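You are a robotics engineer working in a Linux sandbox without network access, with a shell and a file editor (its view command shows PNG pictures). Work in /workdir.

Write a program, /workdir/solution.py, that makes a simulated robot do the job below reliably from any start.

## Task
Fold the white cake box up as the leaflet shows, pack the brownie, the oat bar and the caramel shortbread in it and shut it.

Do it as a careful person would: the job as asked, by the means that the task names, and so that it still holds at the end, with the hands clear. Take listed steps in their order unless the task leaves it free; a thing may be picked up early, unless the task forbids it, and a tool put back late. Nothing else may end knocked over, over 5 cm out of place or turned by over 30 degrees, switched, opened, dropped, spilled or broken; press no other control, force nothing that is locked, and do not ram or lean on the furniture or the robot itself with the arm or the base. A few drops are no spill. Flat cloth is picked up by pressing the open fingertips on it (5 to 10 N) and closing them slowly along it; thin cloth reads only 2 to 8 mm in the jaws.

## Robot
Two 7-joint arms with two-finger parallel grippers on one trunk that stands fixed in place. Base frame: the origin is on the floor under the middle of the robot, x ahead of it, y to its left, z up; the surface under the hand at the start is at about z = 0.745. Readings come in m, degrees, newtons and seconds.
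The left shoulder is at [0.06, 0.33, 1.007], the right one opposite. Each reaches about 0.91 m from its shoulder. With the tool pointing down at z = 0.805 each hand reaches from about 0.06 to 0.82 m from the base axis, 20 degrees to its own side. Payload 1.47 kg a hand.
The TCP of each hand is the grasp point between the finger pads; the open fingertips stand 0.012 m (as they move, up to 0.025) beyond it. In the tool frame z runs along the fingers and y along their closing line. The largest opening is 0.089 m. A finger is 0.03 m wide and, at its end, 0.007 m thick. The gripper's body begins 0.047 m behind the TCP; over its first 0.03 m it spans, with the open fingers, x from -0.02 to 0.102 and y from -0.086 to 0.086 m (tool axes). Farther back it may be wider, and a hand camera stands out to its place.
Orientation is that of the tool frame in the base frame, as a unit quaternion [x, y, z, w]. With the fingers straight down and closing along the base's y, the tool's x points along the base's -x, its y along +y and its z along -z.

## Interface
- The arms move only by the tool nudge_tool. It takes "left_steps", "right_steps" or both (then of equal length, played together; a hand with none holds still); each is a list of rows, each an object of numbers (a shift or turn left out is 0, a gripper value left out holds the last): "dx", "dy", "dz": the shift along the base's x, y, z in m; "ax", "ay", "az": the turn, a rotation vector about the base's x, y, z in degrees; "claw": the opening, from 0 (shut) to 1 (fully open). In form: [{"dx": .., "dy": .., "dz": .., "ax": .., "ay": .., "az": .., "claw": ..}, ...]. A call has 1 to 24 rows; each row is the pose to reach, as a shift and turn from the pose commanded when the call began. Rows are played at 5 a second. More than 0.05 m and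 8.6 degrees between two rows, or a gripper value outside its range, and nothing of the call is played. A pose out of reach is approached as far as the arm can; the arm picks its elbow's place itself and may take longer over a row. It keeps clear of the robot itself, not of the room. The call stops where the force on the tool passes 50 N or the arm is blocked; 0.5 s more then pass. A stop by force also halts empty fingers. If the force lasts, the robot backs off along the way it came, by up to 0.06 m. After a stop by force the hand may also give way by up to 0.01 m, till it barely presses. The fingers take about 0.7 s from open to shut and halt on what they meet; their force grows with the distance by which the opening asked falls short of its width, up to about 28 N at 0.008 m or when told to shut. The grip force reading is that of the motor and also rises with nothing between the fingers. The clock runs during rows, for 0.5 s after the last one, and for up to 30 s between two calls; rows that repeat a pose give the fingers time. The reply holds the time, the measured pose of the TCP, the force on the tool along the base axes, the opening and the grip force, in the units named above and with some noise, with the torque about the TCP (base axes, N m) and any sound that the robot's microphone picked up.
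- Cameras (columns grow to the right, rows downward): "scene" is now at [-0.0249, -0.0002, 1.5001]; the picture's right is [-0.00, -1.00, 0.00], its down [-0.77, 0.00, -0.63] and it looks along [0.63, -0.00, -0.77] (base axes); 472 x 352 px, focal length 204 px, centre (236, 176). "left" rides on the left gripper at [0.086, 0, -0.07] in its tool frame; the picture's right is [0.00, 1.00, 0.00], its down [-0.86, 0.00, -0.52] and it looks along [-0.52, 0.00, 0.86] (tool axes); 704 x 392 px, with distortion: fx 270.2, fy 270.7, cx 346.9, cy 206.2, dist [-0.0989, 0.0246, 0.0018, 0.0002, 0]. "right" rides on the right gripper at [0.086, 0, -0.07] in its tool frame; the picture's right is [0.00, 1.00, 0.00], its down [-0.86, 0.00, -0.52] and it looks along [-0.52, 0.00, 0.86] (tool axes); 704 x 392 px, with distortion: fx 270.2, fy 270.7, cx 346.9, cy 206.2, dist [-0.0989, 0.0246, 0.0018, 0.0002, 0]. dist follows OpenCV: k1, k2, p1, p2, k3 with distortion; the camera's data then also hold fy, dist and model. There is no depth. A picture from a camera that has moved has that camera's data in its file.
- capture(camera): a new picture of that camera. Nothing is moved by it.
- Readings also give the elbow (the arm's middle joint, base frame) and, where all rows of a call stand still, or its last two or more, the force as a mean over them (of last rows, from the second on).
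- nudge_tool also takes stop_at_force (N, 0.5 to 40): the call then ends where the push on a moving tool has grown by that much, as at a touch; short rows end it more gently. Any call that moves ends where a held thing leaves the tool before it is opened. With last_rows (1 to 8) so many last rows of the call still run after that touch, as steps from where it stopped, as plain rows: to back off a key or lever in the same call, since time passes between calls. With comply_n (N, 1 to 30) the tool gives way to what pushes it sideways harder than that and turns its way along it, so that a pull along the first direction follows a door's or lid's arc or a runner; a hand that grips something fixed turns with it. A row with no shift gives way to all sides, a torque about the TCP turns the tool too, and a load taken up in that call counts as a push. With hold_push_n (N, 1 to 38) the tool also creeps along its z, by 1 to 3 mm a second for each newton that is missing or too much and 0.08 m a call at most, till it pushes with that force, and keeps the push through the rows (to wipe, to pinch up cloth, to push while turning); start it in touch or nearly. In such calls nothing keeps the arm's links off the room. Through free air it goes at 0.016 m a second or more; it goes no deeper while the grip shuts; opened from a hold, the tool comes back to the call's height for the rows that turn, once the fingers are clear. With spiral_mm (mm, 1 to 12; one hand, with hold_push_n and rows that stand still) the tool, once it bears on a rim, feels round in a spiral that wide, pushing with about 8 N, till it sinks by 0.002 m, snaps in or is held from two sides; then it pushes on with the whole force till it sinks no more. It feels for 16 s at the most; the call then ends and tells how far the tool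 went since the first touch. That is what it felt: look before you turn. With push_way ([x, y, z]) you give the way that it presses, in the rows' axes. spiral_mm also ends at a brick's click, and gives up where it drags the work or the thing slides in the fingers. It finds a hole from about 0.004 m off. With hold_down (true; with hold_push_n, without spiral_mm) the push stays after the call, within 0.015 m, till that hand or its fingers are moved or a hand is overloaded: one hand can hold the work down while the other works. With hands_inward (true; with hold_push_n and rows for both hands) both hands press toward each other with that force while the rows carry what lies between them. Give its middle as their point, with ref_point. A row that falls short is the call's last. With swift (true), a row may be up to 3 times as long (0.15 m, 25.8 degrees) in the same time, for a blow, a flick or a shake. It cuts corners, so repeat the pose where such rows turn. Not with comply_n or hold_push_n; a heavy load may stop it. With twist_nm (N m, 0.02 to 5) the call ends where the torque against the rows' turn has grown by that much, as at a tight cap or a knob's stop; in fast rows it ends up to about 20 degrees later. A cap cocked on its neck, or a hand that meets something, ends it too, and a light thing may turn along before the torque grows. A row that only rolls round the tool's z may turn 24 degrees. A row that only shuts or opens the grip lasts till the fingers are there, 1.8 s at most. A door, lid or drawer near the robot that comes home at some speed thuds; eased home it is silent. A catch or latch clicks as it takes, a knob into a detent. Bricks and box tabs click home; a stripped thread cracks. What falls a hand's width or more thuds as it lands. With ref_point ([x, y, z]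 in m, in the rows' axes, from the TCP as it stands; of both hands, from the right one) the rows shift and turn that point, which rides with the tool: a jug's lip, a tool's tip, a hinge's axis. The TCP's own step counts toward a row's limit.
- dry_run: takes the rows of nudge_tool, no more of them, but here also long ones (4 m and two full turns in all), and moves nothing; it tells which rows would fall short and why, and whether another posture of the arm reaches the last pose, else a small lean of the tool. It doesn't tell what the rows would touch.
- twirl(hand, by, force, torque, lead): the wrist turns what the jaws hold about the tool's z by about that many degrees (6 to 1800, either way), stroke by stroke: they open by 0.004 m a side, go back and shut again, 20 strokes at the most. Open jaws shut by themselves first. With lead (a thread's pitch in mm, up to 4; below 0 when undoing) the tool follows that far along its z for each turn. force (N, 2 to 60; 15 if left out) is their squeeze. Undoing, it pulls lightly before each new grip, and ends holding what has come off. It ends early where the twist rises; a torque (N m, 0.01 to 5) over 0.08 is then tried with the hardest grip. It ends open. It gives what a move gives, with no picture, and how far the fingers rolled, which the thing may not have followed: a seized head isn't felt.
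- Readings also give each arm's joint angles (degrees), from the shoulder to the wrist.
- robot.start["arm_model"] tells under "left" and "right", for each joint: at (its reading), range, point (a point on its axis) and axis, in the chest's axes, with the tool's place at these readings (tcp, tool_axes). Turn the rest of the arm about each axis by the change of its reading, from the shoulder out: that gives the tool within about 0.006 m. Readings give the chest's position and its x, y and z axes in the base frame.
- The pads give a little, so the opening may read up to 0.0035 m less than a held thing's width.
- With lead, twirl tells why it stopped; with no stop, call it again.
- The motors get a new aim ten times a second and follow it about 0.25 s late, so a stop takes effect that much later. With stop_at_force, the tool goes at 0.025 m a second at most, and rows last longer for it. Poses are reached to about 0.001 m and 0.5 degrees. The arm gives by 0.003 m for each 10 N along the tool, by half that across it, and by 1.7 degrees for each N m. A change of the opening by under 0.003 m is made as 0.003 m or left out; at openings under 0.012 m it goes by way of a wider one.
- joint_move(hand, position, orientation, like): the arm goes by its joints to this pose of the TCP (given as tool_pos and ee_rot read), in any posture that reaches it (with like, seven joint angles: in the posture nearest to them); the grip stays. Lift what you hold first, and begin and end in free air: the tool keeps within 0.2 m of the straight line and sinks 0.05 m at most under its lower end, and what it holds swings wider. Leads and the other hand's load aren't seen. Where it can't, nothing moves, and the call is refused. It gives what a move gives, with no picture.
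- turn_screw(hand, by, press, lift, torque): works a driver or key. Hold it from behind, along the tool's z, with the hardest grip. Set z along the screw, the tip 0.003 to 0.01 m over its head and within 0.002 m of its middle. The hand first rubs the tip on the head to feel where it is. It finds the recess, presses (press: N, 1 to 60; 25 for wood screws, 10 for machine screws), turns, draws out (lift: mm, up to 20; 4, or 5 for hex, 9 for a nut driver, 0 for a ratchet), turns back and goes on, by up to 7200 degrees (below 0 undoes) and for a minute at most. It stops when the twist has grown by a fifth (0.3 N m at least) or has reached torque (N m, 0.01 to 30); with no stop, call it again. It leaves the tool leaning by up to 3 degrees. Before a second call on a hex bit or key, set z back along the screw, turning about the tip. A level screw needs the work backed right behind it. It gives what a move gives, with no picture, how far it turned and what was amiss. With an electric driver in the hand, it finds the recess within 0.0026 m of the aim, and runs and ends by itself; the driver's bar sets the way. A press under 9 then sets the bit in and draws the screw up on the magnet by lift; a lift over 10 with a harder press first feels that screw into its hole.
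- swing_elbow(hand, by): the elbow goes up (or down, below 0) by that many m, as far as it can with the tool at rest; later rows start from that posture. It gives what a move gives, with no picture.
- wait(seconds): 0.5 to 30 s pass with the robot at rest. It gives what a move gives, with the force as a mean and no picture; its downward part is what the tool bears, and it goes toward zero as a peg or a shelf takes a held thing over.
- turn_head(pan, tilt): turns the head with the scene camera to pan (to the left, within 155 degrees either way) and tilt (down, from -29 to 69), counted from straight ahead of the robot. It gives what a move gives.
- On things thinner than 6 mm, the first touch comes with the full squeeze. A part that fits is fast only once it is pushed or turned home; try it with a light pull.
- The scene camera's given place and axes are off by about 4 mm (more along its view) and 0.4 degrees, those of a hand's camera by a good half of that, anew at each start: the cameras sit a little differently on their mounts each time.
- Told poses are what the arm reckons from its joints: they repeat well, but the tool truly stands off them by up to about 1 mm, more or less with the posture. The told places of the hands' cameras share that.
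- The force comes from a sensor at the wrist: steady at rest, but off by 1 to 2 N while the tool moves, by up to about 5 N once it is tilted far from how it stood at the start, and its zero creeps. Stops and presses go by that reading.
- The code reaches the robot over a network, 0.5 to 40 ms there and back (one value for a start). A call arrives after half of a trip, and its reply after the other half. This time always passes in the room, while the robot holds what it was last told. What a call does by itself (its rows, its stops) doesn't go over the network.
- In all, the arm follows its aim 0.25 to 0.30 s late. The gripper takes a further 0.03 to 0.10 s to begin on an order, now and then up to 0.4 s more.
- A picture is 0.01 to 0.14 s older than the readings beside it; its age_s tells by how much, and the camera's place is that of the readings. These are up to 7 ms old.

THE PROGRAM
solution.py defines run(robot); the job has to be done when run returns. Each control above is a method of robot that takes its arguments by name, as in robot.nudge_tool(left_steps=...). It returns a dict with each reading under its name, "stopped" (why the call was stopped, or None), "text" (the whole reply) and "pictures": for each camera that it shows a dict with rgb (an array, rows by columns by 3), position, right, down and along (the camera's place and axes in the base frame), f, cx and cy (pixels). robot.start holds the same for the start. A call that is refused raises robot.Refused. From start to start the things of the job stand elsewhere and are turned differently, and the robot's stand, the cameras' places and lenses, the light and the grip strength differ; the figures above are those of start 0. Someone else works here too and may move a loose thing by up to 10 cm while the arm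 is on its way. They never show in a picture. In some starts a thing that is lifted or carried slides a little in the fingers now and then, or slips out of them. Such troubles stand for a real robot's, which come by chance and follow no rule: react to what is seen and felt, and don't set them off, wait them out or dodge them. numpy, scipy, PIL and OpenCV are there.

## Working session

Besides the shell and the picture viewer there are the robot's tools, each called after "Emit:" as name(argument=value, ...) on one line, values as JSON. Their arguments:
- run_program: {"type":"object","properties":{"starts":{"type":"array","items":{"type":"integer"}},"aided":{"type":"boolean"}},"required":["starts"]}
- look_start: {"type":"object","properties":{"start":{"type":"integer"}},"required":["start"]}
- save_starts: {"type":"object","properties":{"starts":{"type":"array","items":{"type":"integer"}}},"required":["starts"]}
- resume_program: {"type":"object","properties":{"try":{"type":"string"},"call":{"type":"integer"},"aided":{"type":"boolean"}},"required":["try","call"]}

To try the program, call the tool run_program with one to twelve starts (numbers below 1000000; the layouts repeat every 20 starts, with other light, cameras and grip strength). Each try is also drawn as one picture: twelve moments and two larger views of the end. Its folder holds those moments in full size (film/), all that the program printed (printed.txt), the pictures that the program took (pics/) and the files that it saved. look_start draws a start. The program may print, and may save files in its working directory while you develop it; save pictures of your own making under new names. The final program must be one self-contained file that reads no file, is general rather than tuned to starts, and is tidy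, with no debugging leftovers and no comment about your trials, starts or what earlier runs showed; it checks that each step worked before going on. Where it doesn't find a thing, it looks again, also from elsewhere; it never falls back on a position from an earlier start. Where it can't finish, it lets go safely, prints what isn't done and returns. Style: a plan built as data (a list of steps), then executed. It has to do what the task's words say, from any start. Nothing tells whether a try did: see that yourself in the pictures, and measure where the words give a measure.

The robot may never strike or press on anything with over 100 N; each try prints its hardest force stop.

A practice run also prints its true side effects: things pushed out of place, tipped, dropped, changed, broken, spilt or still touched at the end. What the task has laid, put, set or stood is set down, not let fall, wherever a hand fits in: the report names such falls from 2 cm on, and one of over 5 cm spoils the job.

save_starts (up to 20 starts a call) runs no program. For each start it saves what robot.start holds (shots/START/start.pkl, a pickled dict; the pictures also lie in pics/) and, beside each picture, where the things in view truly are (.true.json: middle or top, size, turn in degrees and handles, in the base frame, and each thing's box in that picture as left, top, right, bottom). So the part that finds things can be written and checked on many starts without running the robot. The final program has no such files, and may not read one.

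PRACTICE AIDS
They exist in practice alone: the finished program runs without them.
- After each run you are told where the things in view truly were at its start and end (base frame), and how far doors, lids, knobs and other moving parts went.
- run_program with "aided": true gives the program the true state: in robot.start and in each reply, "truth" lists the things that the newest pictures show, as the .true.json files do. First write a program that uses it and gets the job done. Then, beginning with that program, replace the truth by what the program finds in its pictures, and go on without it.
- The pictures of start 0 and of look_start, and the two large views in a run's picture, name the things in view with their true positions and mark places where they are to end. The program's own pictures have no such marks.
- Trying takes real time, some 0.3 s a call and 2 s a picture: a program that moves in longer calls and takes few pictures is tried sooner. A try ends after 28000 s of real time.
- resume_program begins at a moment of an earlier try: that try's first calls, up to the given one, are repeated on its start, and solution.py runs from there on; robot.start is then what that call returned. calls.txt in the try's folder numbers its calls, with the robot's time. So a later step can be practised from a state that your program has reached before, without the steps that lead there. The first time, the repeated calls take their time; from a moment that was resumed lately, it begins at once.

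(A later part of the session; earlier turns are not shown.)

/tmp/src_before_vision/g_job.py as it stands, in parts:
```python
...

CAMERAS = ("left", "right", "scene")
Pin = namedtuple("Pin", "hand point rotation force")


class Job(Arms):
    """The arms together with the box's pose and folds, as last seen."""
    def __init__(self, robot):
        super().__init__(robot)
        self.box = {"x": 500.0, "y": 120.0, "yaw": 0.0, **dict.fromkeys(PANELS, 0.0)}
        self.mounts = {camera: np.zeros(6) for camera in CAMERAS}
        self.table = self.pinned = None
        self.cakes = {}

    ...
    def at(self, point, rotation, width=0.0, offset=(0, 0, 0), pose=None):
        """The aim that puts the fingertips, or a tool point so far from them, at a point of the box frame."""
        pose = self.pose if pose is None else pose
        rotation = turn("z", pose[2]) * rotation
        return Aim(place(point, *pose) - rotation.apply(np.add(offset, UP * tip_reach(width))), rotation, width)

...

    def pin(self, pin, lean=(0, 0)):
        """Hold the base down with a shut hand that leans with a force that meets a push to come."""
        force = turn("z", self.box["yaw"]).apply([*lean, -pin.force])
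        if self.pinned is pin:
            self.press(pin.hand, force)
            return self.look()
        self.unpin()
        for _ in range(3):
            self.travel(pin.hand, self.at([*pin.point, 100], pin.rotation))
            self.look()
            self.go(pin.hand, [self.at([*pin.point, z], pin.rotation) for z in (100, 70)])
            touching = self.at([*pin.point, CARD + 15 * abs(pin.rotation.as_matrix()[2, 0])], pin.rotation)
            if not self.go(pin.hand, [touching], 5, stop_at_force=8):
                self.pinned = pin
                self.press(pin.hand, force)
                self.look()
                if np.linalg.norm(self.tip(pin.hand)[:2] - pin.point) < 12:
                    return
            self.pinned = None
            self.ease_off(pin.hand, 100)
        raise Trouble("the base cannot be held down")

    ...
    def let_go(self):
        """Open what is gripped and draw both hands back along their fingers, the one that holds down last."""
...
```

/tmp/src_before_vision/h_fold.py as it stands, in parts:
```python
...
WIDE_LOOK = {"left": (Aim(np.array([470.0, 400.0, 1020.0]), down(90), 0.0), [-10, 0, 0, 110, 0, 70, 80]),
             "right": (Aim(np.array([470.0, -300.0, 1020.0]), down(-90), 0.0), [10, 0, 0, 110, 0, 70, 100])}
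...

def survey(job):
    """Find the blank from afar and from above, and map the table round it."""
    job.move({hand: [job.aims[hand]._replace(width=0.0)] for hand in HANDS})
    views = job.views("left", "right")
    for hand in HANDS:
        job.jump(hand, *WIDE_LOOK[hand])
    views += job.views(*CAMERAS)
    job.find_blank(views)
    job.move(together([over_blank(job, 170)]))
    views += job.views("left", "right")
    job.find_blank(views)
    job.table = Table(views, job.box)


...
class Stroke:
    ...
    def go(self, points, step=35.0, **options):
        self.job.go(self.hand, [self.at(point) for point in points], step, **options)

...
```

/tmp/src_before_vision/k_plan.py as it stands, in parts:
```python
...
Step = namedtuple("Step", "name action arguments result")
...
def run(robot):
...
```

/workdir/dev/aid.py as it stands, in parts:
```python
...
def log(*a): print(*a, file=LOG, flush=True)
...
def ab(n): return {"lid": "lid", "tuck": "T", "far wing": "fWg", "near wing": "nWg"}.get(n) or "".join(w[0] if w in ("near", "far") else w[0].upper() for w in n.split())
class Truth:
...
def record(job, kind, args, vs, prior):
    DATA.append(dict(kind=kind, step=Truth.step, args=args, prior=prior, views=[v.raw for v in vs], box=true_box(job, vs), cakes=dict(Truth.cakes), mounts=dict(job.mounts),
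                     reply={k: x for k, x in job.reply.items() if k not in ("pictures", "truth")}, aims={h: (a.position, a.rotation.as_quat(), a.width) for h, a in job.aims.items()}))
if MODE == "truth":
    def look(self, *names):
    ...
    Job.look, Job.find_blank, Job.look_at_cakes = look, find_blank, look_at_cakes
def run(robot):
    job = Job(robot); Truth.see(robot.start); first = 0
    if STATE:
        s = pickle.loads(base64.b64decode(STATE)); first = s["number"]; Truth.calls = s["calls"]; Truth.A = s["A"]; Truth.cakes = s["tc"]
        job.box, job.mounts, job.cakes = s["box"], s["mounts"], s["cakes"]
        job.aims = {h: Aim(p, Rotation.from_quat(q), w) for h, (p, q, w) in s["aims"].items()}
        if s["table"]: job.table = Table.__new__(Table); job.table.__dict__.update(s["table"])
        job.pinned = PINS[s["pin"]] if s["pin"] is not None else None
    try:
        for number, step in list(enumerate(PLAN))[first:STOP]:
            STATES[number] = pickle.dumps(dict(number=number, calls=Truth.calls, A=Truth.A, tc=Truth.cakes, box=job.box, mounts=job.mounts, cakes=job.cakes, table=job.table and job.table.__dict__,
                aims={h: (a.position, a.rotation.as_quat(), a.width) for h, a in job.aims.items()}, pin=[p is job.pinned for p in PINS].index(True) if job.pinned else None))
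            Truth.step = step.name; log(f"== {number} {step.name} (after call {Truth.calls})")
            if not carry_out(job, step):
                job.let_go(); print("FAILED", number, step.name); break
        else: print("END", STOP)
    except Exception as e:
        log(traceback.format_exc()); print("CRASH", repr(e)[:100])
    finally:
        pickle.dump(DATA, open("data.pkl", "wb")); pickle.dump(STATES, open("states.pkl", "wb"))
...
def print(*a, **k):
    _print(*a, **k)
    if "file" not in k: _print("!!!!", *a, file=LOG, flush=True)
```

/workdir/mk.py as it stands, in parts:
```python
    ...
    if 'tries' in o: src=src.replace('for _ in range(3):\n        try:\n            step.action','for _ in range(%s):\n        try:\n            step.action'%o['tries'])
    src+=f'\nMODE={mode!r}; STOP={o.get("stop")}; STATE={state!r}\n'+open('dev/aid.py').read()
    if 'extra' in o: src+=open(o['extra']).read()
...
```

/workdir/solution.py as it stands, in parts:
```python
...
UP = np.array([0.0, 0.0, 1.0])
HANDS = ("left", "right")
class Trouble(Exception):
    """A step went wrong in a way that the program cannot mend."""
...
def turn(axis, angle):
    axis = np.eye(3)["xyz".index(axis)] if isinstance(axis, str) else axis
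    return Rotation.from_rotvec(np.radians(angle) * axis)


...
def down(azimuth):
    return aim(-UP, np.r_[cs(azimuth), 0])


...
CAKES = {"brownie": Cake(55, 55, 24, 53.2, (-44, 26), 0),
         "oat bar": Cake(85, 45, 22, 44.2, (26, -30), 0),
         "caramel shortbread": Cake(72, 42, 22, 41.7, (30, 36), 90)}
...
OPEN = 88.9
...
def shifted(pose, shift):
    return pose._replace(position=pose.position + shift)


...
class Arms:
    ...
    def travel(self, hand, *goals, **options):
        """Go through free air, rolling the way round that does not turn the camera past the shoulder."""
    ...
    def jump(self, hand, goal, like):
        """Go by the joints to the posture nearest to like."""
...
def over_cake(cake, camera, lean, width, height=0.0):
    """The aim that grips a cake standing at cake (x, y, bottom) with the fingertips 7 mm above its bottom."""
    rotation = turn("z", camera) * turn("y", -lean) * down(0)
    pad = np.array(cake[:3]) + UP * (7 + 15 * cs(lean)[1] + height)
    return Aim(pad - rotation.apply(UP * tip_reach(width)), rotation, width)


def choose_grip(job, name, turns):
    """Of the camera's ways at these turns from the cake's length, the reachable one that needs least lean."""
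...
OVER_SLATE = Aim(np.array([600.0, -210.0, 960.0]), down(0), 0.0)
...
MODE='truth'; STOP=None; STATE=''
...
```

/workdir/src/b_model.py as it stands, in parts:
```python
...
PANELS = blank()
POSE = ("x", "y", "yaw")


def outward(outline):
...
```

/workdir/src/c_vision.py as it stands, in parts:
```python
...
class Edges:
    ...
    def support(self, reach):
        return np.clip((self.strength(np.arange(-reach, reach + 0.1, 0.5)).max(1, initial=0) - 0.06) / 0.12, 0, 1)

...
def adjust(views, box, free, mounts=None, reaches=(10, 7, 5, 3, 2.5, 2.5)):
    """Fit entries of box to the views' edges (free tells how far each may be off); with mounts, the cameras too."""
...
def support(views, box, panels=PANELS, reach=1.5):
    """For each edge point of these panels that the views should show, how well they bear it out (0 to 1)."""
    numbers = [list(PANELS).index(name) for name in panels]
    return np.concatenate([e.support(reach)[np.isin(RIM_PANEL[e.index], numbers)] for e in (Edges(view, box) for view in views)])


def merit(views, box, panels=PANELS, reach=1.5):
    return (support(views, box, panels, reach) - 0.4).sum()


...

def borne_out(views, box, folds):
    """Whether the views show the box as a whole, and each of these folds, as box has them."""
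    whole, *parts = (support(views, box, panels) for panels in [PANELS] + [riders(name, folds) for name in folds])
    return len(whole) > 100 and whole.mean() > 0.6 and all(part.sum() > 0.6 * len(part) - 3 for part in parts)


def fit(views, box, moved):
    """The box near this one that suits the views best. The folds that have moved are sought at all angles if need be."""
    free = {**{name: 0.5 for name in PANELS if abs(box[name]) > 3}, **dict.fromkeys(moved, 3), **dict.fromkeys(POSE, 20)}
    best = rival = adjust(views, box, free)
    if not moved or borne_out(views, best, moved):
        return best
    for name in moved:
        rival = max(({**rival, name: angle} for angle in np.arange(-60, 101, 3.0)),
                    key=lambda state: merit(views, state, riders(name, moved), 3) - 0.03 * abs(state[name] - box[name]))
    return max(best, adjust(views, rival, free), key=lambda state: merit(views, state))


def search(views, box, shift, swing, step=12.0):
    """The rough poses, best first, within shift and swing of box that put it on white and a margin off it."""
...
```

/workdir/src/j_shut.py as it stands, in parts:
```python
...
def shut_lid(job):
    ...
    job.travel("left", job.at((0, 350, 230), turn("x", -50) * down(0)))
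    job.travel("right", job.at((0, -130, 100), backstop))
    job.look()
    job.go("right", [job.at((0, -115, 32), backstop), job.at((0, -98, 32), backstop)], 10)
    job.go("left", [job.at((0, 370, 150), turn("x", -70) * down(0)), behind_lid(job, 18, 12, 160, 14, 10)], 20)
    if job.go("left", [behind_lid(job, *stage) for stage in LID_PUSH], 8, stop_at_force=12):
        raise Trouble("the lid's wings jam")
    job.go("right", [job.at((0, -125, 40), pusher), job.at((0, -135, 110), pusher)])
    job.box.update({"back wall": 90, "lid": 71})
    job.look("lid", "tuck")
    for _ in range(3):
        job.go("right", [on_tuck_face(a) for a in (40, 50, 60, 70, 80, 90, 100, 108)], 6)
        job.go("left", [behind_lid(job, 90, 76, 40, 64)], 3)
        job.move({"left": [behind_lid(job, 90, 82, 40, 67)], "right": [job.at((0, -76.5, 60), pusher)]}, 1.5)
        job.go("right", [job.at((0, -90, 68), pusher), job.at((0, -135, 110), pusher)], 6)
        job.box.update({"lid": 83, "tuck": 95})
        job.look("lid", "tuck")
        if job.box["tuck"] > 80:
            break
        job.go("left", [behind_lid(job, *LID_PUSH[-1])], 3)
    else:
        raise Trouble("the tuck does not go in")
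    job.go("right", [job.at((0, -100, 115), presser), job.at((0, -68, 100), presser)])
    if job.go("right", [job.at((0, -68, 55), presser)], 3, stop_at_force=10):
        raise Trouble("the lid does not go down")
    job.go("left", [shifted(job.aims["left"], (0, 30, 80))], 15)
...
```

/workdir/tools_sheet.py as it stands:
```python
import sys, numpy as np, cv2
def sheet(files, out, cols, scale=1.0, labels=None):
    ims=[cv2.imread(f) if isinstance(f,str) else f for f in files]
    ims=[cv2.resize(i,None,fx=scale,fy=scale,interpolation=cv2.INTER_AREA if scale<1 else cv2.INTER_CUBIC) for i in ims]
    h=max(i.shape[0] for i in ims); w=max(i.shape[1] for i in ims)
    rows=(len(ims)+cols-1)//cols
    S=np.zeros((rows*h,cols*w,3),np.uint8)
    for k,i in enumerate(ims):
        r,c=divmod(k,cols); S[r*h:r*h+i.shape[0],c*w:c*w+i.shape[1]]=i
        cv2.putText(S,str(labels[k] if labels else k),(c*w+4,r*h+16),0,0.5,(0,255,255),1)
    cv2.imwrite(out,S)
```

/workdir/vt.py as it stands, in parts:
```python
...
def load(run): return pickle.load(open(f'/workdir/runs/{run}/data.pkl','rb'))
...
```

View /workdir/view/a.png

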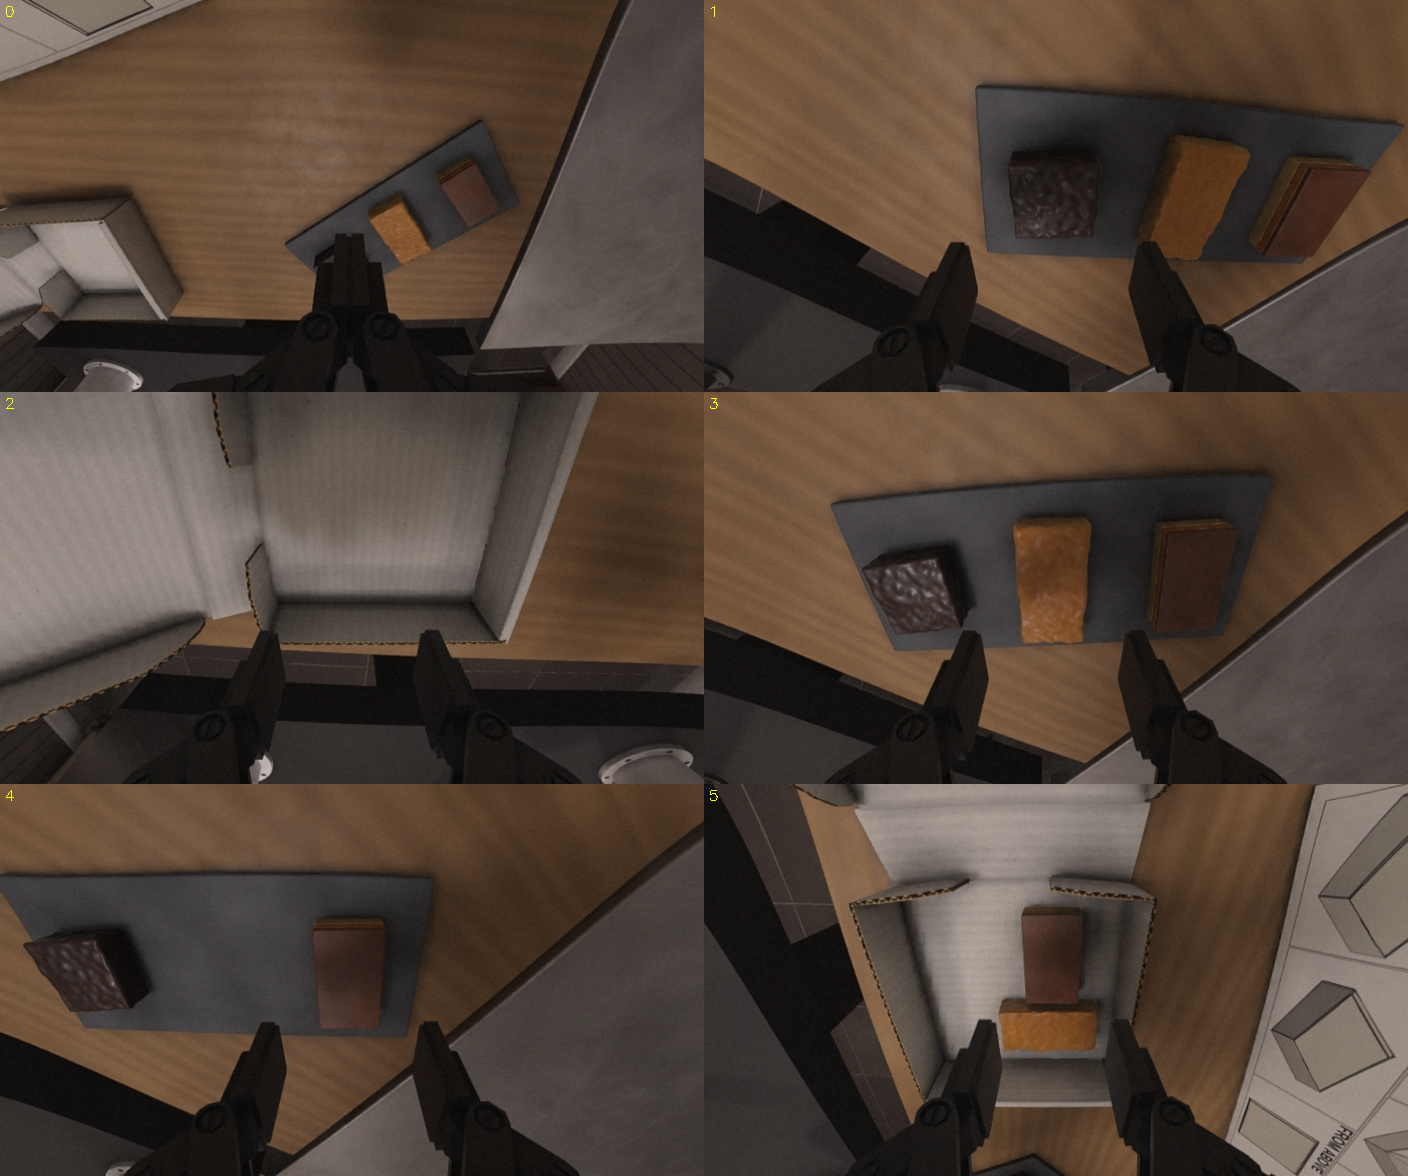

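```bash
cd /workdir && ls runs | grep -E '^05[1-9]|^06' | tr '\n' ' '; ls shots | tr '\n' ' '; cat > t2.py <<'E'
from vt import *
D=load('061_start8'); print(D[0]['views'][3]['truth'].keys()); print(D[0]['views'][3]['truth']['brownie'])
for r in sorted(glob.glob('runs/052_*')):
    D=load(r[5:]); print(r,len(D),[len(d['views']) for d in D],list(D[0].keys()) if r.endswith('t0') else '',end='; ')
E
python3 t2.py
```

```text
051_start2 052_start0 052_start10 052_start12 052_start13 052_start14 052_start17 052_start19 052_start3 052_start5 052_start6 052_start7 052_start8 053_start0 053_start10 053_start17 053_start3 054_start0 054_start10 054_start3 055_start0 055_start17 055_start8 056_start0 056_start17 056_start8 057_start0 058_start0 059_start0 060_start0 061_start0 061_start17 061_start8 062_start0 0 1 10 11 12 13 14 15 16 17 18 19 2 3 4 5 6 7 8 9 dict_keys(['white cake box', 'brownie', 'inside', 'oat bar', 'caramel shortbread', 'serving slate', 'right lid wing', 'right back ear', 'left front ear', 'lid', 'right side', 'inner wall', 'lid flap', 'back wall', 'wall top', 'front wall'])
{'name': 'brownie', 'centre': [0.434, -0.2, 0.765], 'size': [0.055, 0.055, 0.024], 'yaw': -140.0, 'tilt': 0, 'foot_top_z': [0.753, 0.777]}Traceback (most recent call last):
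  File "/workdir/t2.py", line 4, in <module>
    D=load(r[5:]); print(r,len(D),[len(d['views']) for d in D],list(D[0].keys()) if r.endswith('t0') else '',end='; ')
                                       ~^^^^^^^^^
KeyError: 'views'
```

```bash
cd /workdir && python3 - <<'E'
s=open('src/c_vision.py').read()
s=s.replace('''def borne_out(views, box, folds):
    """Whether the views show the box as a whole, and each of these folds, as box has them."""''','''def borne_out(views, box, folds=(), share=0.72):
    """Whether the views show this share of the box's edges, and each of these folds, as box has them."""''').replace("whole.mean() > 0.6 and","whole.mean() > share and")
s=s.replace("**dict.fromkeys(moved, 3), **dict.fromkeys(POSE, 20)}","**dict.fromkeys(moved, 3), **LOOSE}")
open('src/c_vision.py','w').write(s)
s=open('src/b_model.py').read()
s=s.replace('''POSE = ("x", "y", "yaw")
''','''POSE = ("x", "y", "yaw")
LOOSE = dict.fromkeys(POSE, 20)
''')
open('src/b_model.py','w').write(s)
s=open('src/g_job.py').read()
s=s.replace('''    def pin(self, pin, lean=(0, 0)):''','''    def find_blank(self, views):
        """Seek the flat blank all over the table, and learn from it how the cameras sit on their mounts."""
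        rough = search(views, {**self.box, **MID_TABLE}, 290, 70, 14)
        best = max((adjust(views, box, LOOSE) for box in rough), key=lambda box: merit(views, box))
        self.box = adjust(views, best, LOOSE, self.mounts)
        if not borne_out(views, self.box) or any(merit([view], self.box) < -5 for view in views):
            raise Trouble("the blank is not found")

    def look(self, folds=()):
        """See how the box stands now. These folds have moved and should be near the angles given."""
        views, expected = self.views(*CAMERAS), {**self.box, **dict(folds)}
        found = fit(views, expected, folds)
        if not borne_out(views, found):
            others = [fit(views, box, folds) for box in search(views, expected, 132, 30)]
            found = max([found] + others, key=lambda box: merit(views, box) + 10 * (box is found))
        if not borne_out(views, found, folds, 0.55):
            raise Trouble("the box is not seen as it should be")
        self.box = found

    def pin(self, pin, lean=(0, 0)):''')
s=s.replace('''CAMERAS = ("left", "right", "scene")
''','''CAMERAS = ("left", "right", "scene")
MID_TABLE = {"x": 500.0, "y": 120.0, "yaw": 0.0}
''').replace('''{"x": 500.0, "y": 120.0, "yaw": 0.0, **dict.fromkeys(PANELS, 0.0)}''','''{**MID_TABLE, **dict.fromkeys(PANELS, 0.0)}''')
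open('src/g_job.py','w').write(s)

s=open('src/j_shut.py').read()
s=s.replace('''    job.box.update({"back wall": 90, "lid": 71})
    job.look("lid", "tuck")
''','''    job.box.update(dict.fromkeys(("back wall", "near back ear", "far back ear"), 90))
    job.look({"lid": 70, "tuck": job.box["tuck"]})
''').replace('''        job.box.update({"lid": 83, "tuck": 95})
        job.look("lid", "tuck")
''','''        job.look({"lid": 81, "tuck": 94})
''')
open('src/j_shut.py','w').write(s)

s=open('src/k_plan.py').read()
a=s.index('Step = '); b=s.index('def run(')
s=s[:a]+'''Step = namedtuple("Step", "name action arguments result", defaults=((), {}))
Angle = namedtuple("Angle", "usual least most", defaults=(-90, 130))
PLAN = [
    Step("find the blank", survey),
    Step("slide the blank to the work place", slide_blank),
    Step("fold the far side up", fold_side, (1,),
         {"far side": Angle(89, 84, 96), "far front ear": Angle(-38), "far back ear": Angle(-38)}),
    Step("fold the near side up", fold_side, (-1,),
         {"near side": Angle(89, 84, 96), "near front ear": Angle(-38), "near back ear": Angle(-38)}),
    Step("fold the near front ear in", fold_ear, (-1, -1), {"near front ear": Angle(85, 81, 100)}),
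    Step("fold the far front ear in", fold_ear, (1, -1), {"far front ear": Angle(85, 81, 100)}),
    Step("raise the front wall", raise_front_wall, (),
         {"front wall": Angle(45, 25, 60), "wall top": Angle(5), "inner wall": Angle(33)}),
    Step("roll the front wall over the ears", roll_front_wall, (),
         {"front wall": Angle(90, 85, 96), "wall top": Angle(80), "inner wall": Angle(100, 90)}),
    Step("slide the box to the packing place", slide_tray),
    Step("fold the near back ear in", fold_ear, (-1, 1), {"near back ear": Angle(86, 84, 100)}),
    Step("fold the far back ear in", fold_ear, (1, 1), {"far back ear": Angle(86, 84, 100)}),
    Step("lift the lid", lift_lid, (), {"lid": Angle(11, 8, 30), "tuck": Angle(1)}),
    Step("raise the back wall", raise_back_wall, (), {"back wall": Angle(28, 18, 50), "lid": Angle(12, 0, 30), "tuck": Angle(0)}),
    Step("fold the far wing", fold_wing, (1,), {"far wing": Angle(91, 85, 100)}),
    Step("fold the near wing", fold_wing, (-1,), {"near wing": Angle(91, 85, 100)}),
    Step("fold the tuck", fold_tuck, (), {"tuck": Angle(49, 38, 70)}),
    Step("pack the brownie", pack, ("brownie",)),
    Step("pack the oat bar", pack, ("oat bar",)),
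    Step("pack the caramel shortbread", pack, ("caramel shortbread",)),
    Step("shut the lid", shut_lid, (), {"back wall": Angle(88, 84, 96), "lid": Angle(92, 85, 98)}),
]


def recover(job, step):
    """Let go and see what has become of the box, from high above if it cannot be seen from here."""
    job.let_go()
    if job.table:
        folds = {name: job.box[name] for name in step.result}
        try:
            job.look(folds)
        except Trouble:
            stand_back(job)
            job.look(folds)


def carry_out(job, step):
    """Do a step and check its result, up to three times. Tells whether it is done."""
    troubled = False
    for _ in range(3):
        try:
            if troubled:
                recover(job, step)
            step.action(job, *step.arguments)
            if step.result:
                job.look({name: angle.usual for name, angle in step.result.items()})
            troubled = False
            wrong = [f"the {name} stands at {job.box[name]:.0f} degrees" for name, angle in step.result.items()
                     if not angle.least <= job.box[name] <= angle.most]
            if not wrong:
                return True
            print(f"{step.name}: {', '.join(wrong)}")
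        except Trouble as trouble:
            troubled = True
            print(f"{step.name}: {trouble}")
    return False


'''+s[b:]
open('src/k_plan.py','w').write(s)

s=open('src/h_fold.py').read()
s=s.replace('''def survey(job):''','''def stand_back(job):
    for hand in HANDS:
        job.go(hand, [shifted(job.aims[hand], UP * max(1020 - job.aims[hand].position[2], 0))])
        job.jump(hand, *WIDE_LOOK[hand])


def survey(job):''').replace('''    for hand in HANDS:
        job.jump(hand, *WIDE_LOOK[hand])
    views += job.views(*CAMERAS)''','''    stand_back(job)
    views += job.views(*CAMERAS)''')
open('src/h_fold.py','w').write(s)

s=open('dev/aid.py').read()
a=s.index('if MODE == "truth":'); b=s.index('def run(robot):')
s=s[:a]+'''_look, _find = Job.look, Job.find_blank
def look(self, folds=()):
    prior = {**self.box, **dict(folds)}; t = time.process_time(); ok = True
    try: _look(self, folds)
    except Trouble: ok = False; raise
    finally:
        vs = Truth.views; record(self, "look", tuple(folds), vs, prior); T = DATA[-1]["box"]; DATA[-1]["found"] = dict(self.box)
        log("   look", "" if ok else "FAILED", self.pose, "err", self.pose - [T[k] for k in POSE], "%.2f" % support(vs, self.box).mean(), *[f"{ab(n)}={T[n]:.1f}{self.box[n]-T[n]:+.1f}" for n in folds], "%.1fs" % (time.process_time() - t))
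        if MODE == "truth": self.box = T
def find_blank(self, vs):
    try: _find(self, vs)
    finally:
        record(self, "blank", (), vs, dict(self.box)); T = DATA[-1]["box"]
        log("   blank", self.pose, "err", self.pose - [T[k] for k in POSE], [round(support([v], self.box).mean(), 2) for v in vs])
Job.look, Job.find_blank = look, find_blank
'''+s[b:]
open('dev/aid.py','w').write(s)
E
cat > dev/x2.py <<'E'
def tour(job):
    def snap(n):
        vs = job.views("right", "scene"); record(job, "cakes", (n,), vs, dict(job.box))
    job.travel("left", job.at((0, 330, 250), turn("x", -30) * down(0)))
    job.travel("right", OVER_SLATE._replace(position=np.array([640., -210, 1000]), width=OPEN)); snap("all")
    job.cakes = {n: c[:4] for n, c in Truth.cakes.items()}
    for name, kind in CAKES.items():
        g = choose_grip(job, name, (0, 90, 180, 270) if name == "brownie" else (0, 180)); log(name, job.cakes[name], g)
        if g:
            job.travel("right", over_cake(job.cakes[name], *g, kind.contact + 18, 70)); snap(name)
            job.go("right", [over_cake(job.cakes[name], *g, kind.contact + 18, 35)]); snap(name)
            job.go("right", [over_cake(job.cakes[name], *g, kind.contact + 18, 70)])
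PLAN[1:] = [Step("tour", tour)]
E
python3 mk.py vision extra=dev/x2.py tries=1 && grep -n "range(3)" solution.py | tail -2
```

```text
1371 lines
1161:    for _ in range(3):
1227:    for _ in range(3):
```

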